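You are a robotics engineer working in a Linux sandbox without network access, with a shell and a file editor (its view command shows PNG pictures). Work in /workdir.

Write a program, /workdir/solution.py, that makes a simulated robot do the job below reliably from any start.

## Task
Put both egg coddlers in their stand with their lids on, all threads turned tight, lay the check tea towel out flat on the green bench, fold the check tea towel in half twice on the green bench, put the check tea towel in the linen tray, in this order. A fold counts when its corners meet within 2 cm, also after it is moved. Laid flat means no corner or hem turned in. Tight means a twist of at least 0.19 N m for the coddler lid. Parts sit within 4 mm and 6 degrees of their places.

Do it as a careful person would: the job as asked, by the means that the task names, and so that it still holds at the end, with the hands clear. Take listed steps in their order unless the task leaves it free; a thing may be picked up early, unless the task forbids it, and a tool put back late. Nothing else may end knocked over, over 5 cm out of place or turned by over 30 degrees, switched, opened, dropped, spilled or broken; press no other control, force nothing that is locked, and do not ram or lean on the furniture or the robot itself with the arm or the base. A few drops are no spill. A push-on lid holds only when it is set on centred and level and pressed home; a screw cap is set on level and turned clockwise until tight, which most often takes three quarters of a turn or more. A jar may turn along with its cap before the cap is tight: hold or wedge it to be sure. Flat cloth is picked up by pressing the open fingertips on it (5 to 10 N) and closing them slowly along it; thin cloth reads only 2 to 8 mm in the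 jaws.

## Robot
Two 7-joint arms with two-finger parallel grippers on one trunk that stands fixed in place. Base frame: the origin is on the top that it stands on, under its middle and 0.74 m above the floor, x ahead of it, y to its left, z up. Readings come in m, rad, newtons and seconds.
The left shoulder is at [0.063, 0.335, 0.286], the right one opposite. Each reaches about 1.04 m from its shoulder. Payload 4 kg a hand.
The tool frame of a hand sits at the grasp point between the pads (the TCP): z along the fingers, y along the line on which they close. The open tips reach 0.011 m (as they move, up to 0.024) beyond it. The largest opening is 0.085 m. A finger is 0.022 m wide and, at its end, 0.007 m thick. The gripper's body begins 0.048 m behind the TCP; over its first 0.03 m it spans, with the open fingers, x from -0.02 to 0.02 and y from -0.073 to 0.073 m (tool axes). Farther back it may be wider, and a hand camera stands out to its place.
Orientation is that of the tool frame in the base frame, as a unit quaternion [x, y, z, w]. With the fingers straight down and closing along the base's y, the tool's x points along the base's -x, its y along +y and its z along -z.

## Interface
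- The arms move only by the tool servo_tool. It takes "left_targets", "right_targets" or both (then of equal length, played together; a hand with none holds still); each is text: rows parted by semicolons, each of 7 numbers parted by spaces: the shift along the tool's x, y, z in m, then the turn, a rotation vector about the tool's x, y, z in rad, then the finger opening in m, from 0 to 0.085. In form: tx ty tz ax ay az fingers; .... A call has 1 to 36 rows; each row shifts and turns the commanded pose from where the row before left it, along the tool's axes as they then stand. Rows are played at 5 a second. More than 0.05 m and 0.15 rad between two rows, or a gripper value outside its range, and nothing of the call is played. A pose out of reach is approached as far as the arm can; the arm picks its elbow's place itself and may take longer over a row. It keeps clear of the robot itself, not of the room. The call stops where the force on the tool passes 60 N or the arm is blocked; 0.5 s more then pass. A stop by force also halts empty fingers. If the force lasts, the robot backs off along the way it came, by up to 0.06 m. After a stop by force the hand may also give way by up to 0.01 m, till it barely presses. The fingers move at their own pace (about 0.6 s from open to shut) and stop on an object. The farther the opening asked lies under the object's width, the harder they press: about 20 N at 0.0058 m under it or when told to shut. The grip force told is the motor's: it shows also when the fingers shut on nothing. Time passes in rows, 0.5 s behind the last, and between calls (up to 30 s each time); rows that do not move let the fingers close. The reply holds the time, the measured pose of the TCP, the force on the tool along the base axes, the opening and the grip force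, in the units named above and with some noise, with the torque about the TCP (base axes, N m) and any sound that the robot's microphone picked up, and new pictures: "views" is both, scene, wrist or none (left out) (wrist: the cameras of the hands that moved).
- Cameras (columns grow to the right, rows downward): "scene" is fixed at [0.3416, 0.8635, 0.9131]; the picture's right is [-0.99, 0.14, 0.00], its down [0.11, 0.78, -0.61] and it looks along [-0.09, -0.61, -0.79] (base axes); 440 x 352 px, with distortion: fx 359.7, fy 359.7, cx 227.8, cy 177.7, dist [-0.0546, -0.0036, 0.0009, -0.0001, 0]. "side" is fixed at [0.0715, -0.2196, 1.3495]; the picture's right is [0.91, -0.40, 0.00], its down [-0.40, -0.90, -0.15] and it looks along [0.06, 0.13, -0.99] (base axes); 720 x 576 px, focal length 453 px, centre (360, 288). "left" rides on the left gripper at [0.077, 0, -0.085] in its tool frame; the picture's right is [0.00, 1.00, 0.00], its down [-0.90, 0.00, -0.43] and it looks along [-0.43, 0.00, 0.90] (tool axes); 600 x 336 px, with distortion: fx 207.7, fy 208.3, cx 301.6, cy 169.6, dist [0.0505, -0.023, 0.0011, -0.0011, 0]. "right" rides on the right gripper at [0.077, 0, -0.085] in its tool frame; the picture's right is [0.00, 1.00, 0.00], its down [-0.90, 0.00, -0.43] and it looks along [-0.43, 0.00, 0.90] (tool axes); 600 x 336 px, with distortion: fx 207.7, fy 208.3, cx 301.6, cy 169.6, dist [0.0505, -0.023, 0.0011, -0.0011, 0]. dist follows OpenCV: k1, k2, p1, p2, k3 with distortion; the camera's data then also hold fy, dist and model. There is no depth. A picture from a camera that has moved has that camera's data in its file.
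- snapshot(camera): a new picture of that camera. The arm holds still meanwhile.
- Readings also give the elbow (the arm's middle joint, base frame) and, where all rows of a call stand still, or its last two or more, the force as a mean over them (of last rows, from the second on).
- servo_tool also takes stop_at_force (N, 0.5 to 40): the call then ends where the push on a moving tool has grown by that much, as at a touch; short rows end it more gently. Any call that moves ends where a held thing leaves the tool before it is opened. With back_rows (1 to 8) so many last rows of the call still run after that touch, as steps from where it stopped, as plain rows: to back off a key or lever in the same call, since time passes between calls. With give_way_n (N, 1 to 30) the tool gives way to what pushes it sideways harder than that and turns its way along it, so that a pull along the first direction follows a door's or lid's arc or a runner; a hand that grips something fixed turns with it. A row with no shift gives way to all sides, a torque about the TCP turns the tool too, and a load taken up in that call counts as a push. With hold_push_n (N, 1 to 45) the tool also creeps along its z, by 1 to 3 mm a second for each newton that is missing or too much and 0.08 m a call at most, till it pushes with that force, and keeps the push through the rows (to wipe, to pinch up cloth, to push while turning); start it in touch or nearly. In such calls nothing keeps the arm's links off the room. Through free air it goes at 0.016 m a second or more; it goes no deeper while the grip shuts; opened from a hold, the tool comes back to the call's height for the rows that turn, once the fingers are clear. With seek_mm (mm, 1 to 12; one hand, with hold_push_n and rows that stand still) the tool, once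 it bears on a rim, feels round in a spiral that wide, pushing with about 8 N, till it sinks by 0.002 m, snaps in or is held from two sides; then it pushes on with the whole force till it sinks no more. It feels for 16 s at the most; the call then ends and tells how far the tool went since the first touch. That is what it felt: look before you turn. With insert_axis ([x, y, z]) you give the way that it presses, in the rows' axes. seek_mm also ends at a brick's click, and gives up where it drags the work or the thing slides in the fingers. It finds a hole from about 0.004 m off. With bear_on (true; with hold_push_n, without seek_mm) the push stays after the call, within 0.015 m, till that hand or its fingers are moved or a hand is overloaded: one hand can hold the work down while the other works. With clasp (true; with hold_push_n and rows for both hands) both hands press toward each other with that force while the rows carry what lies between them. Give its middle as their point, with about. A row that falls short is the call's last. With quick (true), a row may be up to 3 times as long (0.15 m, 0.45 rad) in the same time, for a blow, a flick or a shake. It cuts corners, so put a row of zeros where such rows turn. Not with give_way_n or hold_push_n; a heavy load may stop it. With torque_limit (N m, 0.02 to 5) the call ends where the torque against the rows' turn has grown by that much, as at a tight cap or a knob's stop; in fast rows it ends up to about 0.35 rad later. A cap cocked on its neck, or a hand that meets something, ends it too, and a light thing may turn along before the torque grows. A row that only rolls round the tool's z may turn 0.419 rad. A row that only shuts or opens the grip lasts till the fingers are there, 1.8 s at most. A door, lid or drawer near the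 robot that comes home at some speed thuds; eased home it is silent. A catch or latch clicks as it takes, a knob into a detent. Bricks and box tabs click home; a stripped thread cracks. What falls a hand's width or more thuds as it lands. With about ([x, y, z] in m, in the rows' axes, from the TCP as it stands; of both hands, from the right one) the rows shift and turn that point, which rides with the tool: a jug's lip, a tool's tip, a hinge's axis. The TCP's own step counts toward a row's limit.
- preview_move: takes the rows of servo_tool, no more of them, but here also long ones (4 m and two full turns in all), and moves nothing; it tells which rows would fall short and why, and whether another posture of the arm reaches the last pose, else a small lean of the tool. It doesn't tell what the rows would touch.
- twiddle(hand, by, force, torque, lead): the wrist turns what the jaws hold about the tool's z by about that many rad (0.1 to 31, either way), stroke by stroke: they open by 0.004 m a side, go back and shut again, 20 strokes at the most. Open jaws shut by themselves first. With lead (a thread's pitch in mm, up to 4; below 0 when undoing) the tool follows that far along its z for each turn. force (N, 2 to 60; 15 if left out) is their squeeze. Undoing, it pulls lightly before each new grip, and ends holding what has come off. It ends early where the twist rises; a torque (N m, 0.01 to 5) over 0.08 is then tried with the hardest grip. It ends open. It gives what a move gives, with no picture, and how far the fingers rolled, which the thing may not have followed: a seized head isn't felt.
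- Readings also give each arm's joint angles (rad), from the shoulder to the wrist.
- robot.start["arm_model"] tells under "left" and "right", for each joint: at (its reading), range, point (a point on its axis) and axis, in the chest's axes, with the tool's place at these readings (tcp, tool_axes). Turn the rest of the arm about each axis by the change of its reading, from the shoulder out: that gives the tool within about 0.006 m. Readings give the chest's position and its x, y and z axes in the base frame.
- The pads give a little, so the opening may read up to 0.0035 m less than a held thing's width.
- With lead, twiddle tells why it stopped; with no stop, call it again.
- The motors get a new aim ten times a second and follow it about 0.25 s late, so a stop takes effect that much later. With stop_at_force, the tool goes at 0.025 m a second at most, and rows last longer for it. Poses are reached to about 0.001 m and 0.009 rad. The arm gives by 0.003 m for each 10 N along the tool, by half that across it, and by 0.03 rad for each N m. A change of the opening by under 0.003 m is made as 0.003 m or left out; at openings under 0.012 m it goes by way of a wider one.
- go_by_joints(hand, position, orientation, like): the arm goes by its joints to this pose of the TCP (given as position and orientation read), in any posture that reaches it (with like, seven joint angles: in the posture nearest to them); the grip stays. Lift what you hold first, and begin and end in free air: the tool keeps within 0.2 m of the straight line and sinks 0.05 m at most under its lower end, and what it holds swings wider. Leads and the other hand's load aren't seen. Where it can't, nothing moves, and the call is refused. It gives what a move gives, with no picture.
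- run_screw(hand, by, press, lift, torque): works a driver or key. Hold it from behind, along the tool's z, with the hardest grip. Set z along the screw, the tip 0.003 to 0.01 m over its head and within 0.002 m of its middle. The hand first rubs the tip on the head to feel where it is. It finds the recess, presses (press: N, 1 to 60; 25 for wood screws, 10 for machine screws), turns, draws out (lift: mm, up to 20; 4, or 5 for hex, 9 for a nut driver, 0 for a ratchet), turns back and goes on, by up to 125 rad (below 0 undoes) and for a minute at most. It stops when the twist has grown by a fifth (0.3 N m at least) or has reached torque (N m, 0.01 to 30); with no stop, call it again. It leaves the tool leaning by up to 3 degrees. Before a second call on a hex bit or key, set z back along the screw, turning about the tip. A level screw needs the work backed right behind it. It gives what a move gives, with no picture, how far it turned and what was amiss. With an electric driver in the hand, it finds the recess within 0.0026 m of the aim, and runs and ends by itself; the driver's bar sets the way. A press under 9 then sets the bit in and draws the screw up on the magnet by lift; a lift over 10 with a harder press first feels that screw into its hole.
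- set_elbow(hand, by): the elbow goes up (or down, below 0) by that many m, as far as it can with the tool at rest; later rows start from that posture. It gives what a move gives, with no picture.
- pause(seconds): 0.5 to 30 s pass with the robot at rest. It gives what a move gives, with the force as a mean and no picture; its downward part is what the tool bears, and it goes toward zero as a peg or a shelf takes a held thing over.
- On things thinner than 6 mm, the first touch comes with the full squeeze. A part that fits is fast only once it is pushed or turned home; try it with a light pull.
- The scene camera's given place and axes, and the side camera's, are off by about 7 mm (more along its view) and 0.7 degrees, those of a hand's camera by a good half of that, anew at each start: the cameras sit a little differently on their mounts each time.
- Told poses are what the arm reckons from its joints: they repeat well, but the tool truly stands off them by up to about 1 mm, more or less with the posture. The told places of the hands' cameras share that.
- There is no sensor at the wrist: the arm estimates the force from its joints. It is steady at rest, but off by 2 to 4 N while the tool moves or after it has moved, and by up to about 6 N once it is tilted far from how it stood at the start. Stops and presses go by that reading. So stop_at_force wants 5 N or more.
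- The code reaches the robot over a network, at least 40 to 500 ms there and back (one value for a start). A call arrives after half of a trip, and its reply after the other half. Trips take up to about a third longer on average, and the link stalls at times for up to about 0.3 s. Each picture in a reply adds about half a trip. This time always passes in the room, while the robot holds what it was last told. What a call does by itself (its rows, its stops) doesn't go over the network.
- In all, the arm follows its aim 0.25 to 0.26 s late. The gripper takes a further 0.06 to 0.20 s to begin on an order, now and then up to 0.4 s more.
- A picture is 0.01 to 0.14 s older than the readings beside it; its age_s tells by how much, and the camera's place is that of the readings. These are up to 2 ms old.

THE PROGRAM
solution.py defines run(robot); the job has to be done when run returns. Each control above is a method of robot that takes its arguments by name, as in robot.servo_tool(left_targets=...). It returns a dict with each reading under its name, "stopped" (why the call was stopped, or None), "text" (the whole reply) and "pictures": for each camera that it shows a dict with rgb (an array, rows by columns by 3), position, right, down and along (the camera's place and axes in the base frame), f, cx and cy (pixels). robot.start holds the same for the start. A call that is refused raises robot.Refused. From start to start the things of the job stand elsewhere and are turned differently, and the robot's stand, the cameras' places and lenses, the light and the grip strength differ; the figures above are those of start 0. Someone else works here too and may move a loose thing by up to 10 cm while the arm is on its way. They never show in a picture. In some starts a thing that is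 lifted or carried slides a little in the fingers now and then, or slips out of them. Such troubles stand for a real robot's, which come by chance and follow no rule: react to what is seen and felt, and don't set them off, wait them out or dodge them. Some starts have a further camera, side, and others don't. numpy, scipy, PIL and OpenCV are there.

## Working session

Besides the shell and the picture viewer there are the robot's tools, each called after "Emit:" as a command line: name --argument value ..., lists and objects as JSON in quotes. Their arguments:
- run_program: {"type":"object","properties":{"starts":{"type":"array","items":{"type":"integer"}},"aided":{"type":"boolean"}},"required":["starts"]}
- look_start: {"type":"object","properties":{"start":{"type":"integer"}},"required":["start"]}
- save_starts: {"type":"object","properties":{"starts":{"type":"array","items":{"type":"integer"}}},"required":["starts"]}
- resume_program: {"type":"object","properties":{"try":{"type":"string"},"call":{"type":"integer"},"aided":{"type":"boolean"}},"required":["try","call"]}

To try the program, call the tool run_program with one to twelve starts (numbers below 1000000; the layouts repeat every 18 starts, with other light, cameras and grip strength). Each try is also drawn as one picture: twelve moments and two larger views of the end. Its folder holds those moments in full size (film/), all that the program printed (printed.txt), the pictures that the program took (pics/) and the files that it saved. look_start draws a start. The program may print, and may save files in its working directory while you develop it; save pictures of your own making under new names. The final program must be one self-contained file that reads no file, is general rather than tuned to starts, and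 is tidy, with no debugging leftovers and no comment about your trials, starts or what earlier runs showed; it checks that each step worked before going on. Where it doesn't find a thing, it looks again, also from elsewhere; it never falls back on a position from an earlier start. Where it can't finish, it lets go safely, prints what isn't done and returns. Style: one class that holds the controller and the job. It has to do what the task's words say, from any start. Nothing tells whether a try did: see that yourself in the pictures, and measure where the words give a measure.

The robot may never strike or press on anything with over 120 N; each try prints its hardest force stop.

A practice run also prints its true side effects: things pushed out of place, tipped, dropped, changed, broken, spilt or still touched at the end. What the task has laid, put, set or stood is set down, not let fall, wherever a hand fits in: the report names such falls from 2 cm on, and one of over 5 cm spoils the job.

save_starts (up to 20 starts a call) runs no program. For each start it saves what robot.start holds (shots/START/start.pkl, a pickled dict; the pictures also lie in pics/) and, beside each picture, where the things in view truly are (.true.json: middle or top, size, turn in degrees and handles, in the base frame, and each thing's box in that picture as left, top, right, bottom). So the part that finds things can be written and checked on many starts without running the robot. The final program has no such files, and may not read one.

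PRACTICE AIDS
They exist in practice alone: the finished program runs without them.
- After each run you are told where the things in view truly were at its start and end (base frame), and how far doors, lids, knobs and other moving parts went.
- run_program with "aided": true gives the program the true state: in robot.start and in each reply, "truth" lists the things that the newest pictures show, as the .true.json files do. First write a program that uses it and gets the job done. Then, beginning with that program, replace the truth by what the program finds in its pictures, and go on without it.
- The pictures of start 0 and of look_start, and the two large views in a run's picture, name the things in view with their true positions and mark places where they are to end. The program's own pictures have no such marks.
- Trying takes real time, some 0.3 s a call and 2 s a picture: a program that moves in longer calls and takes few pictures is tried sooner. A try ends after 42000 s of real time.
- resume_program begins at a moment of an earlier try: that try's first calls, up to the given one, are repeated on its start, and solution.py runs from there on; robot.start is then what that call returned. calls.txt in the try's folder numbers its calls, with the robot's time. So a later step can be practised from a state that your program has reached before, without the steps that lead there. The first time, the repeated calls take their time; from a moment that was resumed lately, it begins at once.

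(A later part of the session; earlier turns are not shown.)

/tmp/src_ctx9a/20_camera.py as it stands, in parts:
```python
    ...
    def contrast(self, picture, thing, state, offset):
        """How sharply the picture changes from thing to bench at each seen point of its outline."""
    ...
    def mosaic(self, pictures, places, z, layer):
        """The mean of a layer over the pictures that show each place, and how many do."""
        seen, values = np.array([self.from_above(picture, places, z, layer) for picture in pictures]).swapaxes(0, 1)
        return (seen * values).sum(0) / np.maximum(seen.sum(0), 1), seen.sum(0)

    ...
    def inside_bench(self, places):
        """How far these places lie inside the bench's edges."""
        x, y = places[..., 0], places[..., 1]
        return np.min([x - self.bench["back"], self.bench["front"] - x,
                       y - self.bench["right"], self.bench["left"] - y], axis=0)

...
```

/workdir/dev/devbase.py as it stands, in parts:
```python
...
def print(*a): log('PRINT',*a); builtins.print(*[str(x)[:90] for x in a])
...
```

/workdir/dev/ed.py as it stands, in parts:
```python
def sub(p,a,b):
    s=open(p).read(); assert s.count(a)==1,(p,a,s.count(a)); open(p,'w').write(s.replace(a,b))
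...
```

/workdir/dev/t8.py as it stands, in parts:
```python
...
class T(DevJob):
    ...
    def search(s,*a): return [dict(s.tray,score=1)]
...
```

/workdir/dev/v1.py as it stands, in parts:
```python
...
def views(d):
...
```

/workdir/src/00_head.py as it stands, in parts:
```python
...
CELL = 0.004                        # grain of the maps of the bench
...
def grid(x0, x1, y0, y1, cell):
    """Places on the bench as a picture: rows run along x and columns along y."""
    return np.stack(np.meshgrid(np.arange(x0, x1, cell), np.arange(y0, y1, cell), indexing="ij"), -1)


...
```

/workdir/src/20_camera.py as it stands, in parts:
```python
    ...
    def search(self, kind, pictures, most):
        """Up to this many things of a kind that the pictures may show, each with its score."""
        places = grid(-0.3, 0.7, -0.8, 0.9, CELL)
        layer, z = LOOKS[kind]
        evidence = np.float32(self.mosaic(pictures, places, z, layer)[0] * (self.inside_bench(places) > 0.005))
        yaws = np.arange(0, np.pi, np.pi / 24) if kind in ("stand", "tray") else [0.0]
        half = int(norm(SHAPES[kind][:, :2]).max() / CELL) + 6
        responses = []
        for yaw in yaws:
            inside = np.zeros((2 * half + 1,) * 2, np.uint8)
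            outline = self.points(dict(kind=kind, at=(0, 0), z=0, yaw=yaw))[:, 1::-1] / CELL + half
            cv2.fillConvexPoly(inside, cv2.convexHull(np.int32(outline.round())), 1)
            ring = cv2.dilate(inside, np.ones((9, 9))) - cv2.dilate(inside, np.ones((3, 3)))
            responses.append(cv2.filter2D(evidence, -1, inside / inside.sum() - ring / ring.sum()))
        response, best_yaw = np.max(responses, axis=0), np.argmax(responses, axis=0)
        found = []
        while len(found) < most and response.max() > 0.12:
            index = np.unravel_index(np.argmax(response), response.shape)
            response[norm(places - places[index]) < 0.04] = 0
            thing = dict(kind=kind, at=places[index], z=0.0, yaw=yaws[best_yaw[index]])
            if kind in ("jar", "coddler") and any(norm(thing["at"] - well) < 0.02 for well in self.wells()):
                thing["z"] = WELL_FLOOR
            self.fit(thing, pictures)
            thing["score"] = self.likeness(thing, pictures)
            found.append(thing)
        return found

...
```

```bash
cd /workdir && cat src/50_towel.py src/90_run.py
```

```text
    # ------------------------------------------------------------------ the tray

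    def view(self, height=0.43):
        """Pictures from both hands above the work, with the towel mapped from them."""
        middle = np.clip(self.lane, -0.06, 0.06)
        x = 0.31 if height > 0.35 else max(0.31, self.bench["front"] - 0.2)
        self.travel_both({hand: stance((x, middle + side * 0.14), height, 0, 0.17)
                          for hand, side in zip(HANDS, (1, -1))}, 0.042)
        pictures = [self.look(hand) for hand in HANDS]
        for picture in pictures:
            self.hide(picture, self.settled)
        self.map_towel(pictures)
        return pictures

    def see_tray(self):
        for height in (0.43, 0.3):
            for tray in sorted(self.search("tray", self.view(height), 3), key=lambda tray: -tray["score"]):
                if tray["score"] > 0.15:
                    self.things = self.settled + [tray]
                    return tray
        raise RuntimeError("the tray cannot be found")

    def plan_slide(self, tray, at, turn):
        """The route to a grip on the tray's wall, and the path on which the hand then slides it."""
        states = np.vstack([np.r_[tray["at"], 0], np.r_[(tray["at"] + at) / 2, turn / 2], np.r_[at, turn]])
        states[1, 0] = max(states[1, 0], min(states[:, 0].max(), 0.29))
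        states = np.vstack([states[0], blend(states[:-1], states[1:], 4).reshape(-1, 3)])
        yaws = tray["yaw"] + states[:, 2]
        for tilt in (0, -0.25, 0.25, -0.5, 0.5):
            slides = []
            for quarter in range(4):
                out = heading(yaws + quarter * np.pi / 2)
                wall = states[:, :2] + (TRAY[quarter % 2] - 0.0035) * out
                for flip in (-1, 1):
                    slides.append(stance(wall, 0.015 + 0.011 * abs(np.sin(tilt)), bearing(flip * leftward(out)), tilt))
            slides = np.array(slides)
            slides[..., 3] = np.unwrap(slides[..., 3])
            slides[..., :3] -= TIP * tool_axes(slides)[..., 2]
            there = self.routes("right", self.pose("right"), slides[:, 0], 0.14)
            slides[..., 3] += there[:, -1, 3:4] - slides[:, :1, 3]
            room = self.slack("right", np.hstack([there, slides]), 0.03, (tray,))
            merit = 0.02 + 0.005 * (np.arange(8) // 2 % 2) - 0.006 * abs(self.twist("right", slides)).max(1)
            best = np.argmax(np.minimum(room, 0.012) + (room > 0.005) * merit)
            if room[best] > 0.002:
                return there[best], slides[best]
        return None

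    def slide_tray(self, at, yaw, play=0.012):
        """Slide the tray along the bench by its wall, till it is seen to stand at this place."""
        for _ in range(5):
            tray = self.see_tray()
            turn = wrap(2 * (yaw - tray["yaw"])) / 2
            if norm(tray["at"] - at) < play and abs(turn) < 7 * play:
                return tray
            self.park("left")
            plan = self.planned("right", lambda: self.plan_slide(tray, at, turn))
            if plan is None:
                raise RuntimeError("no grip on the tray is in reach")
            route, slide = plan
            self.go("right", np.vstack([route[:-5], raised(slide[0], 0.035)]), grip=0.03)
            if not self.move("right", slide[0], step=0.012, stop_at_force=12) and self.fingers("right", 0) > 0.003:
                self.note("tray", "right")
                self.tray_home = self.tray_home or dict(tray)
                self.play(self.paced({"right": slide}, 0.02, ease=True))
            self.fingers("right", 0.022)
            self.move("right", raised(self.pose("right"), 0.07))
        raise RuntimeError("the tray does not go where it should")

    def beside_stand(self, ys, wide, deep):
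        """How far a strip of this size along the front edge, at each of these ys, stays from the stand."""
        posts = np.array([cylinder for thing in self.settled for cylinder in self.cylinders(thing)])
        aside = np.maximum(abs(posts[:, 1] - ys[:, None]) - wide / 2, 0)
        return (np.hypot(np.maximum(self.bench["front"] - deep - posts[:, 0], 0), aside) - posts[:, 2]).min(1)

    def clear_lane(self):
        """Choose the strip along the front edge on which the towel is spread, and part tray and towel."""
        lanes, right = np.arange(-0.25, 0.15, 0.005), self.bench["right"]
        beside = lanes - LONG / 2 - 0.03 - TRAY[1]
        room = np.minimum(self.beside_stand(lanes, LONG, SHORT + 0.015), (beside - right - 0.03) / 2)
        best = np.argmax(np.minimum(room, 0.02) - 0.05 * abs(lanes))
        self.lane = lanes[best]
        tray = self.see_tray()
        if np.sum(self.inside_tray(tray, self.cloth) > 0.012) > 10:
            self.fetch()
            return
        if self.points(tray)[:, 1].max() > self.lane - LONG / 2 - 0.025:
            y = np.clip(right + 0.09, beside[best] - 0.03, beside[best])
            self.slide_tray(np.array([self.bench["front"] - 0.15, y]), 0, 0.02)
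        self.lane_clear = True

    @staticmethod
    def inside_tray(tray, places):
        """How far these places lie inside the tray's outer edge."""
        axes = heading(tray["yaw"] + np.array([0, np.pi / 2]))
        return (TRAY - abs((places - tray["at"]) @ axes.T)).min(-1)

    # ------------------------------------------------------------------ the towel

    def middle(self, wide, deep, aim=0.0):
        """The y nearest to aim for a strip of this size between the tray and the stand."""
        ys = np.linspace(self.lane - max(LONG - wide, 0) / 2, max(self.lane, aim), 50)
        return ys[np.argmax(np.minimum(self.beside_stand(ys, wide, deep), 0.02) - 0.05 * abs(ys - aim))]

    def over_edge(self, length, apart, end, y):
        """Stations that let cloth of this length hang, then draw it in over the bench's front edge."""
        front, high = self.bench["front"], length + 0.025
        return np.array([(x, y, z, 0, apart) for x, z in (
            (front - 0.15, high), (front + 0.045, high - 0.01), (front + 0.06, high / 2), (front + 0.045, 0.073),
            (front - 0.02, 0.048), (end + 0.03, 0.028), (end, 0.02), (end, 0.005))])

    def draw_in(self, apart):
        """Stations that lay the towel out behind an edge that is held this far apart."""
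        front, length = self.bench["front"], (SHORT if apart > SHORT else LONG) - BITE
        wide = max(apart + 0.03, SHORT)
        for end in np.linspace(max(front - 0.02 - length, 0.18), front - SHORT + 0.02, 6):
            y = self.middle(wide, front - end + BITE)
            if y > self.lane - 0.01 and self.beside_stand(np.array([y]), wide, front - end + BITE)[0] > 0.01:
                break
        return self.over_edge(length, apart, end, y)

    def lay_away(self, apart):
        """Stations that lay the towel out away from the robot, till the held hem hangs over the front edge."""
        start = max(self.bench["front"] - 0.335, 0.18)
        return np.array([(start + ahead, self.lane, z, 0, apart) for ahead, z in (
            (0, 0.31), (0.1, 0.26), (0.22, 0.17), (0.305, 0.075), (0.365, 0.04), (0.37, 0.01))])

    def draw_out(self, places, closings, way):
        """Hang the towel from two places, stretch it and lay it that way. False if they are out of reach."""
        paths = self.plan_pair(places, closings, way(norm(places[0] - places[1])))
        if paths and self.hang(paths, stretch=True):
            self.lay(way(self.apart() - 0.003))
        return bool(paths)

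    def shake_out(self):
        """Draw out a towel that shows no hem by two places far apart, rather on its free far side."""
        depth = ndimage.distance_transform_edt(self.towel["cloth"]) * FINE
        ring = self.towel["origin"] + FINE * np.argwhere(abs(depth - min(0.028, depth.max() / 2)) < FINE)
        ring = ring[np.min([norm(ring - base) for base in self.base.values()], 0) > 0.22]
        ways = heading(self.chance.uniform(-1.2, 1.2, (12, 1)) + np.array([1, -1]) * self.chance.uniform(1, np.pi / 2))
        pairs = ring[np.argmax(ways @ ring.T, -1)] if len(ring) else []
        for places in sorted(pairs, key=lambda pair: -norm(pair[0] - pair[1])):
            line = places[0] - places[1]
            if norm(line) > 0.1 and self.draw_out(places, [leftward(unit(line))] * 2, self.draw_in):
                return
        self.fetch()

    def hem_grips(self, hem, corners):
        """Where to pinch a hem near its two ends, and the ways into the cloth there."""
        places, inwards = [], []
        for piece, corner, sense in zip((hem[9::-1], hem[-10:]), corners, (-1, 1)):
            onward = unit(piece[-2] - piece[0])
            inward = sense * leftward(onward)
            place = piece[-3] + (BITE - 0.001) * inward
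            beyond = self.extent(place - 0.01 * inward, onward) - 0.018 if corner else 0
            places.append(place + (beyond - self.misses % 3 * (0.006 if corner else 0.02)) * onward)
            inwards.append(inward)
        return np.array(places), np.array(inwards)

    @staticmethod
    def whole(hem, corners):
        """Whether this is one of the long hems, from corner to corner."""
        return all(corners) and norm(hem[0] - hem[-1]) > LONG - 0.055

    def lay_by_hem(self, hem, corners):
        """Draw the towel out by a hem. False if that is out of reach.

        A hem that is drawn in ends up rolled. So a whole long one is laid away, to hang free over the edge.
        """
        places, inwards = self.hem_grips(hem, corners)
        facing = abs(self.station(places)[3])
        return (facing > 1.1 and self.whole(hem, corners) and self.draw_out(places[::-1], inwards[::-1], self.lay_away)
                or facing < 2 and self.draw_out(places, inwards, self.draw_in)
                or facing > 1.1 and self.draw_out(places[::-1], inwards[::-1], self.draw_in))

    def promise(self, candidate):
        """How much drawing the towel out by this hem is likely to help. The near one was held last."""
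        hem, corners = candidate
        _, _, _, facing, length = self.station(hem[[0, -1]])
        return (length + 0.02 * sum(corners) + 0.1 * self.whole(hem, corners) - 0.12 * (abs(facing) < 0.5)
                + 0.02 * (abs(facing) < 2) + self.chance.uniform(0, 0.03 + 0.03 * self.misses))

    def pull_in(self):
        """Pull a towel that lies flat, but hangs over the front edge, onto the bench. False if it does not."""
        corners = self.outline()[0]
        near, front = corners[[3, 0]], self.bench["front"]
        along = unit(near[0] - near[1])
        if (corners[1:3, 0].min() < front - 0.01 or near[:, 0].min() < front - SHORT - 0.005 or along[1] < 0.96
                or abs(norm(near[0] - near[1]) - LONG) > 0.03):
            return False
        for inset in (0.03, 0.05, 0.08):
            places = near + np.outer((-inset, inset), along) - 0.03 * leftward(along)
            goals = np.array([(front - SHORT + 0.015, self.lane + side * (LONG / 2 - inset + 0.002)) for side in (1, -1)])
            if self.drag(places, goals):
                return True
        return False

    def measures(self, wide, deep, play, overhang=0.0):
        """Whether the towel lies as a clean rectangle of this size along y and x."""
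        corners, stray = self.outline()
        sides = norm(corners - np.roll(corners, -1, 0)) - (deep, wide, deep, wide) - 0.003
        if corners[1:3, 0].min() > self.bench["front"] - 0.012:
            sides[::2] += np.clip(-sides[::2], 0, overhang)
        self.note("sides %s stray %.4f" % (sides, stray))
        return max(stray, *abs(sides)) < play

    def spread(self):
        """Do what brings the towel a step nearer to lying flat."""
        hems = sorted((hem for hem in self.hems() if len(hem[0]) > 42), key=self.promise, reverse=True)
        if not self.pull_in() and not any(self.lay_by_hem(*hem) for hem in hems):
            self.shake_out()

    def fold_once(self):
        """Lift the towel by its middle line, and draw it in askew so that one half trails on the other."""
        corners = self.outline()[0]
        ends = (corners[[0, 1]] + corners[[3, 2]]) / 2
        along = unit(ends[1] - ends[0])
        places = ends + np.outer((1, -1), (0.02 + 0.004 * self.misses) * along)
        end = self.bench["front"] + JUT - SHORT / 2 * np.sin(SKEW) - (LONG / 2 - 0.021) * np.cos(SKEW)
        stations = self.over_edge(LONG / 2, norm(places[1] - places[0]), end, self.middle(0.42, 0.28, -0.02) - 0.026)
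        stations[:, 1] += (stations[:, 0] - end) * np.tan(SKEW)
        stations[:, 3] = SKEW * np.clip(np.arange(len(stations)) / 2 - 0.5, 0, 1)
        for order in (-1, 1) if ends[0, 1] > -0.02 else (1, -1):
            if paths := self.plan_pair(places[::order] + order * 0.001 * leftward(along), [leftward(along)] * 2, stations):
                if self.hang(paths, push=18):
                    self.lay(stations)
                return
        self.shake_out()

    def bring_to_edge(self, wide, skew, jut):
        """Slide the folded towel till it lies this askew, with its far right corner this far over the bench's edge."""
        aim, span = self.bench["front"] + jut, np.array([[1], [-1]]) * 0.37 * wide
        for _ in range(4):
            corners = self.outline()[0]
            near = corners[[3, 0]]
            along = unit(unit(corners[1] - corners[0]) - leftward(unit(near[0] - near[1])))
            far = near.mean(0) + LONG / 2 * along
            off = far[0] + wide / 2 * along[1] * (skew > 0) - aim
            self.note("sides: off %.4f skew %.3f" % (off, bearing(along)))
            if abs(off) < 0.007 and abs(bearing(along) - skew) < 0.08:
                return corners
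            middle = far - (jut + 0.025) * along
            goal = aim - wide / 2 * np.sin(skew) - (jut + 0.025) * np.cos(skew), middle[1]
            if not self.drag(middle + span * leftward(along), goal + span * leftward(heading(skew)), 20, 3):
                break
            self.view(0.28)
        raise RuntimeError("the folded towel does not go to the bench's edge")

    def plan_turn_over(self, corners):
        """Paths on which the hands take the towel's right side over to its left one, like a page."""
        along = unit(corners[1] - corners[0] + corners[2] - corners[3])
        inward = leftward(along)
        arc = np.array([(0, 0), (0.04, 0.025), (0.2, 0.065), (0.5, 0.085), (0.8, 0.055), (0.97, 0.025), (1, 0.011)])
        for last, splay in ((0.3, 0), (0.3, 0.1), (0.2, 0.1), (0.1, 0.15), (0, 0.2)):
            tips = {}
            for hand, (start, end), aside, short, turn, rolls in (
                    ("left", corners[[0, 3]], 0.021, 0.03, -np.pi, (0, -0.1, -0.1, 0, 0.2, 0.3, 0.3)),
                    ("right", corners[[1, 2]], -0.013, 0.038, 0, (SLANT, 0.8, 0.6, 0.2, -last / 3, -last, -last))):
                start, end = start + aside * along + 0.028 * inward, end + (aside - 0.009) * along - short * inward
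                way = stance(start + arc[:, :1] * (end - start), arc[:, 1], bearing(along) + turn, -splay * arc[:, 0])
                way[:, 5] = rolls
                tips[hand] = np.vstack([way[0], blend(way[:-1], way[1:], 2).reshape(-1, 6)])
            paths = {hand: self.lean(hand, tips[hand], tips[other][:, :2]) for hand, other in (HANDS, HANDS[::-1])}
            if self.feasible(paths, 0.03, self.find("tray")):
                return paths, inward
        return None, inward

    def fold_again(self):
        """Take both layers at the jutting corner and at the first fold, and turn the right half over the left."""
        paths, inward = self.plan_turn_over(self.bring_to_edge(SHORT, SKEW, JUT))
        if not paths:
            raise RuntimeError("the towel's corners are out of reach")
        self.hover(paths, 0.042)
        self.nip("right", paths["right"][0])
        self.pinch({"left": paths["left"]}, 0.042, 13, inward, 0.003)
        if self.pinching():
            self.together({hand: path[1:] for hand, path in paths.items()})
            self.note("turned over")
        self.release()

    def plan_stow(self, corners, tray):
        """Paths on which the hands lift the folded towel by its jutting corners and lay it in the tray."""
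        y, apart = corners[1:3, 1].mean(), corners[2, 1] - corners[1, 1] - 0.06
        skew, yaw = bearing(corners[1] - corners[0] + corners[2] - corners[3]), wrap(2 * tray["yaw"]) / 2
        stations = [(self.bench["front"] + ahead, y, z, 0, apart) for ahead, z in (
            (0.022, 0), (0.016, 0.05), (-0.03, 0.15), (-0.09, 0.24))]
        stations += [(*(tray["at"] + ahead * heading(yaw)), z, yaw - skew, apart) for ahead, z in (
            (-0.145, 0.24), (-0.125, 0.205), (-0.06, 0.16), (0.025, 0.1), (0.075, 0.05), (0.088, 0.02))]
        paths = {hand: self.share_of(hand, np.array(stations), side * 0.45, [SLANT] * 2 + [0.6] * 8)
                 for hand, side in zip(HANDS, (-1, 1))}
        return paths if self.feasible(paths, 0.01, (*self.find("tray"), tray)) else None

    def stow(self):
        """Take the folded towel by its jutting corners, and lay it in the tray."""
        corners = self.bring_to_edge(SHORT / 2, 0, 0.033)
        paths = self.plan_stow(corners, self.see_tray())
        if not paths:
            self.slide_tray(np.array([self.bench["front"] - 0.12, corners[:, 1].min() - TRAY[1] - 0.05]), 0, 0.02)
            self.lane_clear = False
            return
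        self.hover(paths, 0.03)
        self.lane_clear = False
        for hand in HANDS[::-1]:
            self.nip(hand, paths[hand][0])
        if self.pinching():
            self.together({hand: path[1:13] for hand, path in paths.items()})
            self.note("lifted")
            self.together({hand: path[13:] for hand, path in paths.items()})
            self.note("laid")
        self.release()

    def towel_step(self):
        """Look at the towel, and do the next thing that it needs. Returns False if there is nothing left to do.

        folds counts the folds since it lay flat. What does not come out cleanly is spread out anew.
        """
        if self.folds is None:
            if not self.lane_clear:
                self.clear_lane()
                return True
            self.view()
            if len(self.cloth) == 0:
                raise RuntimeError("the towel cannot be found")
            if self.measures(LONG, SHORT, 0.0125):
                self.folds = 1
                self.fold_once()
            else:
                self.spread()
            return True
        if self.folds == 2 and (depths := self.inside_tray(self.see_tray(), self.cloth)).max() > 0.01:
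            self.folds, self.lane_clear = None, False
            return not (depths.min() > -0.005 and self.measures(SHORT / 2 + 0.01, LONG / 2, 0.028))
        self.view(0.28)
        if self.measures(SHORT, LONG / 2, 0.012):
            self.folds = 2
            self.fold_again()
        elif self.folds == 2 and self.measures(SHORT / 2, LONG / 2, 0.02, 0.06):
            self.stow()
        else:
            self.folds = None
        return True

    def do_towel(self):
        troubles = 0
        for _ in range(70):
            try:
                if not self.towel_step():
                    return
            except RuntimeError as trouble:
                print(f"Trying again: {trouble}.")
                self.put_cloth_down()
                troubles += 1
                if troubles % 3 == 0:
                    self.folds, self.lane_clear = None, False
        raise RuntimeError("the towel keeps going wrong")

    def return_tray(self):
        if self.tray_home:
            self.slide_tray(self.tray_home["at"], self.tray_home["yaw"])

    # ------------------------------------------------------------------ the job

    def run(self):
        steps = [(self.get_ready, "looking round"), (self.do_coddlers, "closing the coddlers and standing them in their stand"),
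                 (self.do_towel, "spreading and folding the towel and putting it in the tray"),
                 (self.return_tray, "putting the tray back")]
        try:
            while steps:
                steps[0][0]()
                steps.pop(0)
        except RuntimeError as trouble:
            print(f"Stopped, because {trouble}. Not done: {'; '.join(what for _, what in steps)}.")
        for hand in HANDS:
            try:
                self.park(hand)
            except RuntimeError as trouble:
                print(f"The {hand} hand stays where it is: {trouble}.")


def run(robot):
    Job(robot).run()
```

```bash
cd /workdir && cat /tmp/t.py; cat dev/devbase.py dev/y1.py dev/y2.py dev/y3.py dev/t8.py dev/ed.py build.sh dev/v1.py
```

```text
exec(open('/workdir/dev/v1.py').read().split("if __name__=='__main__'")[0])
j,out,load=views('030_start23')
for k in (32,34,36,56,58):
    p=load(k); print(k,[(t['at'].round(3),round(t['yaw'],2),round(t['score'],2),sum(len(j.contrast(q,t,np.r_[t['at'],t['yaw']],2.5)) for q in p)) for t in j.search('tray',p,3)])
    t=dict(kind='tray',at=np.array([.425,-.528]),yaw=0.,z=0.); s=j.fit(t,p); print('   ',t,s,j.likeness(t,p),[j.contrast(q,t,np.r_[t['at'],t['yaw']],2.5).round(1) for q in p])

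# ======================= DEV =======================
import builtins, pickle, traceback
np.set_printoptions(precision=4, suppress=True, linewidth=200)
_log=open('log.txt','w')
def log(*a): builtins.print(*a,file=_log,flush=True)
def print(*a): log('PRINT',*a); builtins.print(*[str(x)[:90] for x in a])
class DevJob(Job):
    def __init__(s,robot):
        s.truth=robot.start.get('truth'); s.npic=0; s.ncall=0
        Job.__init__(s,robot)
        s.layout=None
    def call(s,control,**a):
        r=Job.call(s,control,**a); s.ncall+=1
        if r.get('truth'):
            names={t['name'] for t in r['truth']}
            s.truth=r['truth']+[t for t in (s.truth or []) if t['name'] not in names]
        if r.get('stopped'): log('  [%d] stopped:'%s.ncall,r['stopped'][:110])
        return r
    def true(s,name): return [t for t in s.truth or [] if t['name']==name]
    def look(s,hand,tag=''):
        p=Job.look(s,hand); s.npic+=1
        q={k:v for k,v in p.items() if k in('rgb','position','right','down','along','f','fy','cx','cy','dist','hand','gap','angles','gaps')}
        q['truth']=s.truth; q['tag']=tag; q['pose']=s.pose(hand); q['call']=s.ncall
        pickle.dump(q,open('look%03d.pkl'%s.npic,'wb')); return p
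    def note(s,tag,hand='left'):
        r=s.now; p=s.pose(hand); extra=''
        if s.truth and s.true('egg coddler'):
            a,b=[min(s.true(n),key=lambda t:norm(np.array(t['centre'][:2])-p[:2])) for n in('egg coddler','coddler lid')]
            extra='jar %s %s lid %s tilt %s rel %d'%(a['centre'],a.get('tilt'),b['centre'],b.get('tilt'),(a['yaw']-b['yaw'])%360)
        log('[%d] %.0fs'%(s.ncall,r['time_s']),tag,p,'gap',r[hand+'_finger_gap'],r[hand+'_grip_force'],'F',r[hand+'_wrist_force'],'Mz',r[hand+'_moment'][2],extra)
    def errors(s,things):
        out=[]
        for t in things:
            n={'jar':'egg coddler','coddler':'egg coddler','lid':'coddler lid','stand':'coddler stand','tray':'dry tray'}[t['kind']]
            c=[np.array((u.get('centre') or u['top'])[:2]) for u in s.true(n)]
            if c: out.append('%s %s (%.2f)'%(t['kind'],np.round(1000*min((t['at']-x for x in c),key=norm),1),t.get('score',0)))
        return ' '.join(out)
    def locate(s,thing,picture,*a):
        try: Job.locate(s,thing,picture,*a)
        finally: log('  [%d] locate pic %d'%(s.ncall,s.npic),s.errors([dict(thing,score=s.fit(dict(thing),[picture]))]))
    def sort_out(s,pictures):
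        Job.sort_out(s,pictures); log('[%d] survey'%s.ncall,s.bench,s.errors(s.things))
    def calibrate(s,pictures):
        Job.calibrate(s,pictures); log('calibrated',len(pictures),s.mount[pictures[0]['hand']]*1000)
    def main(s): pass
def run(robot):
    job=Experiment(robot)
    try: job.main()
    except Exception: log(traceback.format_exc()); builtins.print('FAILED',traceback.format_exc()[-200:])
class Towel(DevJob):
    LIMIT=99
    def know(s):
        K={'egg coddler':'jar','coddler lid':'lid','coddler stand':'stand','dry tray':'tray'}
        s.things=[dict(kind=K[t['name']],at=np.array((t.get('centre') or t['top'])[:2]),z=0.0,yaw=np.radians(t['yaw']+90)) for t in s.truth if t['name'] in K]
        s.settled=[t for t in s.things if t['kind']!='tray']
    def state(s):
        t=s.true('check tea towel')
        if not t: return ''
        t=t[0]; c=np.array(t['own_corners'])
        return '%s open %s top %s'%(str(np.round(1000*c).astype(int).tolist()).replace(', ',','),t.get('lies_open'),t.get('top_z'))
    def scene(s,tag):
        r=s.call('snapshot',camera='scene'); s.nsc=getattr(s,'nsc',0)+1
        cv2.imwrite('sc%02d_%s.png'%(s.nsc,tag),r['pictures']['scene']['rgb'][:,:,::-1])
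    def note(s,tag,hand='left'):
        if not s.towel: return DevJob.note(s,tag,hand)
        if tag[:4] in('room','side'): return log('  ',tag)
        log('[%d] %.0fs'%(s.ncall,s.now['time_s']),tag,*['%s %.4f F%s'%(s.pose(h).round(3),s.gap(h),np.round(s.now[h+'_wrist_force'])) for h in HANDS])
    def view(s,height=0.43):
        p=Job.view(s,height); log('[%d] %.0fs VIEW pics %d'%(s.ncall,s.now['time_s'],s.npic),s.state())
        pickle.dump(dict(bench=s.bench,mount=s.mount,settled=s.settled,lane=s.lane,tray_home=s.tray_home),open('state.pkl','wb')); return p
    def hems(s):
        h=Job.hems(s); log('   hems',[(int(100*norm(r[0]-r[-1])+2),int(c[0]),int(c[1])) for r,c in h])
        s.rounds=getattr(s,'rounds',0)+1
        if s.rounds>s.LIMIT: raise SystemError('limit')
        return h
    def lay_by_hem(s,row,c): log('  ACT hem',int(100*norm(row[0]-row[-1])+2),'c%d'%sum(c),row[0],row[-1]); return Job.lay_by_hem(s,row,c)
    def shake_out(s): log('  ACT shake'); Job.shake_out(s)
    def drag(s,*a): log('  ACT drag'); return Job.drag(s,*a)
    def lay_away(s,*a): log('  away'); return Job.lay_away(s,*a)
    def fold_once(s): log('  ACT fold1'); Job.fold_once(s)
    def fold_again(s): log('  ACT fold2'); Job.fold_again(s)
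    def fetch(s): log('  ACT fetch'); Job.fetch(s)
    def stow(s): log('  ACT stow'); Job.stow(s)
    def lay(s,p): s.note('hang'); s.scene('hang'); return Job.lay(s,p)
    def unwind(s,h,p): log('   unwind',h); Job.unwind(s,h,p)
    def see_tray(s):
        t=Job.see_tray(s); u=s.true('dry tray'); log('   tray',t['at'],np.degrees(wrap(2*t['yaw'])/2).round(1),s.errors([t]),u and (u[0]['yaw']+180)%180-90); return t
    def clear_lane(s): Job.clear_lane(s); log('lane',s.lane,s.bench)
class Experiment(Towel):
    LIMIT=9
    def main(s):
        s.know(); s.get_ready(); s.do_towel(); s.return_tray()
class Experiment(Towel):
    LIMIT=10
    def main(s):
        s.run(); log('END',s.now['time_s'],s.state())
"""offline feasibility of the towel stage with ideal states"""
exec(open('/workdir/dev/fake.py').read())
KIND={'egg coddler':'jar','coddler lid':'lid','coddler stand':'stand','dry tray':'tray'}
class T(DevJob):
    expect=0.004
    def note(s,tag,*a):
        if tag.startswith('room'): 
            R=list(map(float,tag[6:tag.index(']')].split())); k=np.argmax(R); w=min([(float(x[1][k].split()[1].split('[')[0]),x[0][0]+':'+x[1][k].split()[0]) for x in WHY[-4:]])
            s.info.append('%.0f'%(1000*R[k])+('('+w[1]+')')*(R[k]<0.004)); s.why=WHY[-4:]
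    def look(s,*a): return dict(seen=np.zeros((9,9),np.float32))
    def hide(s,*a): pass
    def map_towel(s,*a): pass
    def search(s,*a): return [dict(s.tray,score=1)]
    def plan_slide(s,tray,at,turn):
        r=Job.plan_slide(s,tray,at,turn)
        if r: s.tray=dict(tray,at=at,yaw=tray['yaw']+turn); s.info.append('tray(%.2f,%.2f t%.2f)'%(*at,r[1][0,4]))
        return r
    def fly_both(s,*a):
        r=Job.fly_both(s,*a)
        if not r:
            s.info.append('X')
            if V: builtins.print(s.info[-4:],[(h,w[:3]) for h,w in WHY[-2:]])
        return r
    def unwind(s,h,p): s.info.append('U'); Job.unwind(s,h,p)
    def outline(s): return s.rect,0
    def measures(s,*a): return True
    def extent(s,p,d,most=0): return np.full(p.shape[:-1],0.018)
    def plan_pair(s,*a,**k):
        r=Job.plan_pair(s,*a,**k)
        if r: s.info[-1]+='/%.2f,%.2f'%(max(abs(p[0,4]) for p in r.values()),max(norm(p[:,4:]).max() for p in r.values()))
        elif V: builtins.print(s.info[-2:],s.why)
        return r
    def feasible(s,paths,*a):
        r=Job.feasible(s,paths,*a); s.info.append('%s'%min(WHY[-2][1],WHY[-1][1],key=lambda w:float(w[0].split()[1].split('[')[0]))[0]); return r
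    def lay(s,st): s.last={0:st}; Job.lay(s,st)
    def box(s,x1,deep,y,wide): s.rect=np.array([(x1-deep,y-wide/2),(x1,y-wide/2),(x1,y+wide/2),(x1-deep,y+wide/2)])
    def main(s):
        b=s.true('green bench')[0]['top']; s.bench=dict(back=b[0]-.34,front=b[0]+.34,right=b[1]-.59,left=b[1]+.59); F=s.bench['front']
        th={KIND[t['name']]:dict(kind=KIND[t['name']],at=np.array((t.get('centre') or t['top'])[:2]),z=0.0,yaw=np.radians(t['yaw']+90)) for t in s.truth if t['name'] in KIND}
        s.tray=th['tray']; s.things=[th['stand']]
        s.settled=[th['stand']]+[dict(kind='coddler',at=w,z=WELL_FLOOR,yaw=0) for w in s.wells()]; s.things=s.settled+[s.tray]
        for h in HANDS[::-1]: Job.unwind(s,h,s.rest(h))
        s.clear_lane(); s.info.append('lane %.3f'%s.lane)
        P=grid(0,F,-.7,.7,FINE); c=np.array(s.true('check tea towel')[0]['centre'][:2]); s.towel=dict(origin=P[0,0],cloth=np.float32(norm(P-c)<0.11))
        def hem(tag,a,b):
            s.info.append('| '+tag); r=s.lay_by_hem(np.linspace(a,b,int(norm(np.subtract(a,b))/.004)),(True,True)); s.view()
            if not r: s.info.append('NO')
        L=s.lane
        if not Q:
            s.info.append('| shake'); s.shake_out(); s.view()
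            hem('near',(F-.335,L+.2),(F-.335,L-.2))
            st=s.draw_in(.27); M=st[-1,1]; x0=st[-1,0]-.03; s.info.append('M %.2f x0 %.2f'%(M,x0)); x1=min(F-.01,x0+.42)
            hem('rside',(x0,M-.156),(x1,M-.156))
            hem('lside',(x1,M+.156),(x0,M+.156))
            hem('far',(F-.02,L-.2),(F-.02,L+.2))
            s.box(F,.24,L,LONG); s.info.append('| pull %s'%s.pull_in()); s.view()
        s.box(F-.02,SHORT,L,LONG); s.info.append('| f1'); s.fold_once(); st=s.last[0][-1]; s.view(.28)
        a=heading(st[3]); i=leftward(a); m=st[:2]+.195*a; m[0]=F+JUT-.157*a[1]
        s.rect=np.array([m-.216*a-.157*i,m-.157*i,m+.157*i,m-.216*a+.157*i]); s.info.append('| f2 y%.2f'%m[1]); s.fold_again(); s.view(.28)
        s.rect[:2]+=.157*i; s.cloth=s.rect; s.info.append('| edge')
        def moved(a,b,*r):
            ok=Job.drag(s,a,b,*r); s.box(F+.033,.216,b[:,1].mean(),.157); s.cloth=s.rect; s.info.append('y%.2f'%b[:,1].mean()); return ok
        s.drag=moved; s.lane_clear=True
        for _ in range(3):
            s.done=False; s.stow(); s.view(.28)
            if s.done: break
        else: s.info.append('NO STOW')
        s.return_tray()
    def release(s): s.done=True; Job.release(s)
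V='-v' in sys.argv; Q='-q' in sys.argv; args=[a for a in sys.argv[1:] if a[0]!='-']
for n in (map(int,args) if args else range(18)):
    r=Fake(n); j=r.job=T(r); j.info=[]; t0=time.time()
    try: j.main(); res='ok'
    except RuntimeError as e:
        res=str(e)
        if V: builtins.print(WHY[-2:])
    builtins.print(n,res,'sim %.0f cpu %.0f'%(r.t,time.time()-t0),' '.join(j.info).replace('/0.00,0.00',''),flush=True)
def sub(p,a,b):
    s=open(p).read(); assert s.count(a)==1,(p,a,s.count(a)); open(p,'w').write(s.replace(a,b))
def between(p,a,b,new):
    s=open(p).read(); i=s.index(a); k=s.index(b,i) if b else len(s); open(p,'w').write(s[:i]+new+s[k:])
H,M,K,D,S,C,T,R=('/workdir/src/%s.py'%n for n in '00_head 10_motion 20_camera 30_coddlers 40_seeing 45_cloth 50_towel 90_run'.split())
#!/bin/bash
# build.sh [dev files...] : concatenates src/*.py (and dev overrides) into solution.py
cd /workdir; cat src/*.py "$@" > solution.py
"""sheet of the views of a run: python3 dev/v1.py RUN start..."""
exec(open('/workdir/dev/t7.py').read().split("if __name__")[0])
import re
def views(d):
    st=pickle.load(open(f'/workdir/runs/{d}/state.pkl','rb')); n=int(d.split('start')[1]); j=job(n); j.bench=st['bench']; j.mount=st['mount']; j.settled=st['settled']; j.lane=st['lane']
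    txt=open(f'/workdir/runs/{d}/log.txt').read(); out=[]
    parts=re.split(r'VIEW pics (\d+)',txt)
    for k,rest in zip(parts[1::2],parts[2::2]):
        acts=re.findall(r'ACT (\w+ ?\d*)',rest); o=re.search(r'open (\S+)',rest)
        out.append((int(k),'+'.join(a.replace(' ','') for a in acts),o and o.group(1),'sides' in rest or 'ACT stow' in rest or 'ACT stow' in txt[:txt.index('VIEW pics '+k)]))
    def load(k):
        pics=[j.develop(pickle.load(open(f'/workdir/runs/{d}/look%03d.pkl'%i,'rb'))) for i in (k-1,k)]
        for p in pics: j.hide(p,j.settled)
        j.map_towel(pics); return pics
    return j,out,load
def show(j,pics,box=None,cell=0.0027,marks=True):
    box=box or (j.bench['front']-.47,j.bench['front']+.01,j.lane-.27,j.lane+.27)
    P=grid(*box,cell); ims=[];D=[]
    for l in pics:
        px=j.project(l,np.dstack([P,np.full(P.shape[:2],0.002)])); ims.append(sample(l['rgb'],px)); D.append(norm(P-l['position'][:2])-(sample(l['seen'],px)>0.99))
    im=np.take_along_axis(np.array(ims),np.argmin(D,0)[None,...,None],0)[0].copy(); U=lambda p:tuple(map(int,((p[:2]-P[0,0])/cell)[::-1].round()))
    if not marks: return im
    m=np.uint8(j.towel_at('cloth',P)>0.5); cv2.drawContours(im,cv2.findContours(m,0,1)[0],-1,(0,90,0),1)
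    for row,cs in j.hems():
        cv2.polylines(im,[np.int32([U(d) for d in row])],False,(0,0,255),2); cv2.putText(im,'%d'%(100*norm(row[0]-row[-1])+2),U(row[len(row)//2]),0,0.45,(0,0,0),1)
        for d,k in zip(row[[0,-1]],cs):
            if k: cv2.circle(im,U(d),5,(255,255,0),1)
    return im
if __name__=='__main__':
    ims=[];lab=[]
    for n in sys.argv[2:]:
        j,out,load=views(f'{sys.argv[1]}_start{n}')
        for k,a,o,use in out:
            if use: ims.append(show(j,load(k))); lab.append(f'{n} p{k} {o} {a}'[:24])
    sheet(ims,8,labels=lab)
```

```bash
cd /workdir
cat > /tmp/e.py <<'E'
exec(open('/workdir/dev/ed.py').read())
sub(K,'''        evidence = np.float32(self.mosaic(pictures, places, z, layer)[0] * (self.inside_bench(places) > 0.005))
''','''        evidence, count = self.mosaic(pictures, places, z, layer)
        known = np.float32((self.inside_bench(places) > 0.005) & (count > 0))
        evidence = np.float32(evidence * known)
''')
sub(K,'''            responses.append(cv2.filter2D(evidence, -1, inside / inside.sum() - ring / ring.sum()))
''','''            within, around = (cv2.filter2D(evidence, -1, part / part.sum())
                              / np.maximum(cv2.filter2D(known, -1, part / part.sum()), least)
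                              for part, least in ((inside, 0.65), (ring, 0.4)))
            responses.append(within - around)
''')
E
python3 /tmp/e.py; ./build.sh dev/devbase.py; cat dev/t7.py | head -40; cat dev/t4.py | head -60; cat dev/t6.py | head -40
```

```text
exec(open('/workdir/dev/tops.py').read())
from layouts import layout
def show(j,pics,lab,box=None):
    c=j.cloth.mean(0) if len(j.cloth) else np.array([.3,0]); box=box or (0.08,0.6,c[1]-.28,c[1]+.28); cell=0.0016
    P=grid(*box,cell); acc=0;n=0
    for l in pics:
        px=j.project(l,np.dstack([P,np.full(P.shape[:2],0.002)])); w=(sample(l['seen'],px)>0.99)[...,None]; acc=acc+sample(l['rgb'],px)*np.float32(w); n=n+w
    im=np.uint8(acc/np.maximum(n,1)).copy(); U=lambda p:tuple(map(int,((p[:2]-P[0,0])/cell)[::-1].round()))
    m=np.uint8(j.towel_at('cloth',P)>0.5); cv2.drawContours(im,cv2.findContours(m,0,1)[0],-1,(0,90,0),1)
    for d in j.dots(): cv2.circle(im,U(d),2,(0,0,0),-1)
    for row,cs in j.hems():
        cv2.polylines(im,[np.int32([U(d) for d in row])],False,(0,0,255),2)
        for d,k in zip(row[[0,-1]],cs):
            if k: cv2.circle(im,U(d),6,(255,255,0),2)
    return im
def bench(j,n):
    b=layout(n%18)['green bench'][0]['top']; j.bench=dict(back=b[0]-.34,front=b[0]+.34,right=b[1]-.59,left=b[1]+.59)
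if __name__=='__main__':
    ims=[];lab=[]
    for d,idx in [('012_start72',[0]),('012_start72',[5]),('012_start72',[6]),('012_start73',[3]),('012_start76',[0]),('012_start76',[3]),('012_start80',[0]),('012_start80',[3]),('012_start81',[3]),('012_start82',[0]),('012_start82',[3]),('012_start87',[6]),('012_start87',[8]),('012_start90',[4]),('013_start87',[0,1]),('015_start87',[0,1]),('015_start87',[2,3]),('020_start87',[0,1]),('020_start87',[4,5]),('020_start87',[8])]:
        n=int(d.split('start')[1]); L=looks(d); j=job(n); bench(j,n); pics=[j.develop(dict(L[i])) for i in idx]
        j.map_towel(pics); ims.append(show(j,pics,d)); c,s=j.outline(); lab.append(d[:3]+' %d %s %d'%(n,np.int32(1000*norm(c-np.roll(c,-1,0))),1000*s))
    sheet(ims,5,labels=lab)
exec(open('/workdir/dev/fake.py').read())
code=open('/workdir/src/10_motion.py').read()
body_=code[code.index('    def slack('):code.index('    def routes(')].replace('return np.min(rooms, axis=(0, 2))','self.last=np.min(rooms,axis=2); return np.min(rooms, axis=(0, 2))').replace('if angles is None:  ','if 0:  ')
exec('class S:\n'+body_)
names=['lim','elb','miss','fixed','own','wall','bench','things','other']
class T(Experiment):
    def look(s,*a): pass
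    def scene(s,tag):
        s.tag=tag; S_=lambda *L:np.array([np.r_[s.spot(a,b),z] for a,b,z in L])
        if tag=='start': s.C=np.array(s.towel()['own_corners']); s.truth=[t for t in s.truth if t['name'] not in('egg coddler','coddler lid')]; return
        side=1 if s.area[1]<0.02 else -1; a='left' if side>0 else 'right'
        if tag=='kite': s.C=S_((0,0,0),(0.16,-side*0.1,0),(0,0,0),(0,0,0)); s.C[3]=s.pose(a)[:3]; s.C[[0,2]]=(s.C[1]+s.C[3])/2*[1,1,0]
        if tag=='diag_laid': s.C=S_((0,0,0),(0,-side*0.2,0),(0.17,side*0.07,0),(-0.03,side*0.21,0.1))
        if tag=='laid_away': s.C=S_((-0.04,0.15,0),(-0.04,-0.15,0),(0.15,0,0),(0.15,0,0))
        if tag=='flat': s.C=S_((0.2,0.15,0),(0.2,-0.15,0),(-0.2,-0.15,0),(-0.2,0.15,0))
        if tag=='fold1': s.C=S_((0.13,0.15,0),(0.13,-0.15,0),(0.13,-0.15,0),(0.13,0.15,0))
    def corners(s): return s.C
    def choose_area(s):
        Job.choose_area(s); st=s.find('stand')[0]; s.things+=[dict(kind='coddler',at=w,z=0.012,yaw=0) for w in s.wells()]; s.info.append(str(s.area.round(2)))
    def unwind(s,h,p): s.info.append('U'); Job.unwind(s,h,p)
    def play(s,paths,grips=None,**o):
        for k in range(len(next(iter(paths.values())))):
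            Job.play(s,{h:p[k:k+1] for h,p in paths.items()},grips,**o); s.robot.t-=0.8
            for h in paths:
                S.slack(s,h,paths[h][None,k:k+1]); r=s.last[:,0]
                if r.min()<0: key=(s.tag,h[0],names[r.argmin()]); s.bad[key]=min(s.bad.get(key,0),round(r.min(),3))
        s.robot.t+=0.8
for n in (map(int,sys.argv[1:]) if sys.argv[1:] else range(18)):
    r=Fake(n); j=r.job=T(r); j.info=[]; j.bad={}; t0=time.time()
    try: j.main(); res='ok'
    except RuntimeError as e: res=j.tag+' '+str(e)
    builtins.print(n,res,'sim %.0f'%r.t,' '.join(j.info[2:]),' '.join('%s/%s/%s %.3f'%(*k,v) for k,v in j.bad.items()),flush=True)
exec(open('/workdir/dev/fake.py').read())
f=Fake(15); j=Experiment(f); f.job=j
C=[np.array([[.14,-.18,0],[.14,.11,0],[.56,.138,0],[.555,-.174,0]])]
Fake.snapshot=lambda s,camera:{}
j.scene=lambda t:None; j.look=lambda *a:None; j.corners=lambda:C[0]
op=j.op
def op2(tag,*a,**k):
    r=op(tag,*a,**k); print(tag,f.t)
    if tag=='side': C[0]=np.array([[.26,.055,0],[.55,.055,0],[.5,-.2,0],[.25,-.2,0]])
    if tag=='flat': C[0]=np.array([[.14,-.2,0],[.14,.115,0],[.56,.115,0],[.56,-.2,0]])
    if tag=='fold1': C[0]=np.array([[.54,-.2,0],[.54,.115,0],[.54,.115,0],[.54,-.2,0]])
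    return r
j.op=op2
for h in HANDS: j.unwind(h,j.rest(h))
try: j.main()
except Exception as e: print(e)
for w in WHY: builtins.print(w)
```

```bash
cd /workdir && sed -i 's/^    t=dict.*$//' /tmp/t.py && python3 /tmp/t.py; grep -n "tray" runs/030_start23/log.txt | head -20; ls runs | tail -30
```

```text
32 [(array([ 0.421, -0.501]), np.float64(0.01), np.float64(0.12), 47), (array([ 0.421, -0.472]), np.float64(-0.0), np.float64(0.1), 50), (array([ 0.39 , -0.536]), np.float64(1.58), np.float64(0.05), 42)]
34 [(array([ 0.422, -0.506]), np.float64(0.02), np.float64(0.11), 45), (array([ 0.421, -0.468]), np.float64(0.0), np.float64(0.08), 50), (array([ 0.399, -0.528]), np.float64(1.55), np.float64(0.03), 43)]
36 [(array([ 0.421, -0.505]), np.float64(-0.01), np.float64(0.12), 46), (array([ 0.421, -0.471]), np.float64(0.0), np.float64(0.1), 50), (array([ 0.389, -0.532]), np.float64(1.56), np.float64(0.04), 42)]
56 [(array([ 0.42 , -0.501]), np.float64(0.01), np.float64(0.12), 46), (array([ 0.42 , -0.471]), np.float64(0.01), np.float64(0.09), 50), (array([ 0.39 , -0.537]), np.float64(1.58), np.float64(0.05), 41)]
58 [(array([ 0.422, -0.502]), np.float64(-0.0), np.float64(0.11), 46), (array([ 0.421, -0.468]), np.float64(0.0), np.float64(0.08), 50), (array([ 0.399, -0.529]), np.float64(1.54), np.float64(0.03), 43)]
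6:[33] survey {'back': np.float64(-0.10699999999999976), 'front': np.float64(0.5730000000000003), 'right': np.float64(-0.5879999999999999), 'left': np.float64(0.5840000000000012)} tray [-2.3 -1.3] (0.61) stand [-1.   0.9] (0.71) jar [ 1.2 -0. ] (0.55) jar [ 0.8 -0.8] (0.44) lid [ 0.5 -0.8] (0.56) lid [ 0.6 -0.5] (0.52)
38:   tray [ 0.3958 -0.3048] -12.3 tray [-3.2  0.2] (0.66) -12.0
40:   tray [ 0.3955 -0.3049] -12.4 tray [-3.5  0.1] (0.67) -12.0
41:[192] 341s tray [ 0.382  0.38   0.33  -0.002  0.156  0.   ] 0.0853 F[ 0.  0. -2.] [ 0.418 -0.204  0.041 -0.214 -0.001 -0.006] 0.0067 F[ 2.  1. -0.]
44:PRINT Trying again: the tray cannot be found.
46:   tray [ 0.4217 -0.5295] 0.5 tray [-3.3 -1.5] (0.38) 0.0
49:   sides [-0.1393 -0.1906 -0.1343 -0.215 ] stray 0.0550
59:   sides [-0.0859 -0.149  -0.0473  0.0345] stray 0.0487
68:   sides [ 0.0826 -0.1468  0.0658 -0.1468] stray 0.0100
78:   sides [-0.0463 -0.0349 -0.0268 -0.0396] stray 0.0139
87:   sides [-0.0314  0.0026 -0.0317  0.0014] stray 0.0169
97:   sides [-0.0857  0.0014 -0.0845  0.0004] stray 0.0060
102:   sides [0.0033 0.0032 0.0031 0.0003] stray 0.0063
109:   sides [0.0025 0.0067 0.003  0.0039] stray 0.0066
116:   sides [-0.0626 -0.0893 -0.0219 -0.0868] stray 0.0413
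117:   sides [-0.0036  0.0087  0.0371  0.0112] stray 0.0413
120:PRINT Trying again: the tray cannot be found.
122:   sides [-0.0636 -0.0882 -0.0216 -0.0879] stray 0.0417
123:   sides [-0.0046  0.0098  0.0374  0.0101] stray 0.0417
126:PRINT Trying again: the tray cannot be found.
022_start28
022_start31
022_start32
022_start34
022_start45
022_start51
023_start26
024_start18
025_start26
026_start26
027_start26
028_start26
029_start26
030_start18
030_start21
030_start23
030_start24
030_start28
030_start31
030_start32
030_start34
030_start35
030_start37
030_start45
030_start51
031_start26
032_start26
033_start26
034_start26
035_start26
```

```bash
cd /workdir && cat > /tmp/t2.py <<'E'
exec(open('/workdir/dev/v1.py').read().split("if __name__=='__main__'")[0])
j,out,load=views('030_start23')
p=load(32)
places=grid(0.2,0.7,-0.8,-0.2,CELL)
ev,c=j.mosaic(p,places,0.025,'tan')
im=np.uint8(np.dstack([ev*255,(c>0)*80,(j.inside_bench(places)>0.005)*80]))
im=cv2.resize(im,None,fx=2.688,fy=2.688,interpolation=0)[:336]
a=p[1]['rgb'].copy(); a[p[1]['seen']<0.5]//=2
cv2.imwrite('/workdir/view/a.png',np.hstack([im[:,:,::-1],a[:,:,::-1]]))
print(j.bench)
E
python3 /tmp/t2.py
```

```text
{'back': np.float64(-0.10699999999999976), 'front': np.float64(0.5730000000000003), 'right': np.float64(-0.5879999999999999), 'left': np.float64(0.5840000000000012)}
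```

View /workdir/view/a.png

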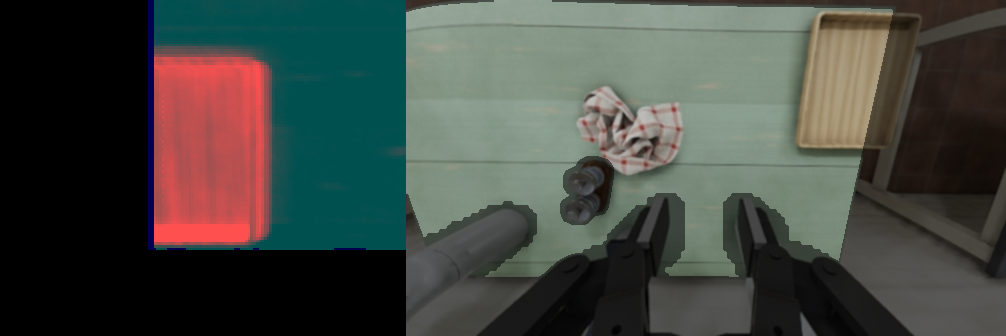

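```bash
cd /workdir && cat > /tmp/t.py <<'E'
exec(open('/workdir/dev/v1.py').read().split("if __name__=='__main__'")[0])
j,out,load=views('030_start23')
fit=j.fit
def f(t,p):
    a=np.r_[t['at'],t['yaw']].round(3); s=fit(t,p); print('  ',a,'->',np.r_[t['at'],t['yaw']].round(3),round(s,2)); return s
j.fit=f
for k in (32,56):
    p=load(k); j.search('tray',p,3)
    for y in np.arange(-.545,-.49,.005):
        t=dict(kind='tray',at=np.array([.422,y]),yaw=0.,z=0.); print(round(y,3),[round(float(sum(j.contrast(q,t,np.r_[t['at'],0],o).sum() for q in p)),1) for o in (4,1.6)],end='; ')
    print()
E
python3 /tmp/t.py
```

```text
   [ 0.416 -0.508  0.   ] -> [ 0.421 -0.501  0.006] 0.3
   [ 0.416 -0.468  0.   ] -> [ 0.421 -0.472 -0.002] 0.27
   [ 0.376 -0.532  1.571] -> [ 0.39  -0.536  1.577] 0.12
-0.545 [12.6, 10.6]; -0.54 [16.3, 7.3]; -0.535 [24.0, 14.3]; -0.53 [27.3, 23.9]; -0.525 [28.5, 18.6]; -0.52 [19.6, 11.0]; -0.515 [12.0, 10.4]; -0.51 [12.1, 11.0]; -0.505 [10.4, 11.0]; -0.5 [10.6, 11.8]; -0.495 [11.3, 10.9]; -0.49 [9.6, 10.5]; 
   [ 0.416 -0.508  0.   ] -> [ 0.42  -0.501  0.012] 0.28
   [ 0.416 -0.468  0.   ] -> [ 0.42  -0.471  0.009] 0.26
   [ 0.376 -0.532  1.571] -> [ 0.39  -0.537  1.582] 0.12
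-0.545 [14.0, 10.0]; -0.54 [18.0, 6.7]; -0.535 [26.0, 14.2]; -0.53 [29.5, 23.3]; -0.525 [30.5, 17.4]; -0.52 [22.2, 10.6]; -0.515 [15.1, 10.3]; -0.51 [14.2, 10.4]; -0.505 [13.6, 10.2]; -0.5 [13.9, 11.0]; -0.495 [14.4, 10.3]; -0.49 [13.5, 9.7]; 
```

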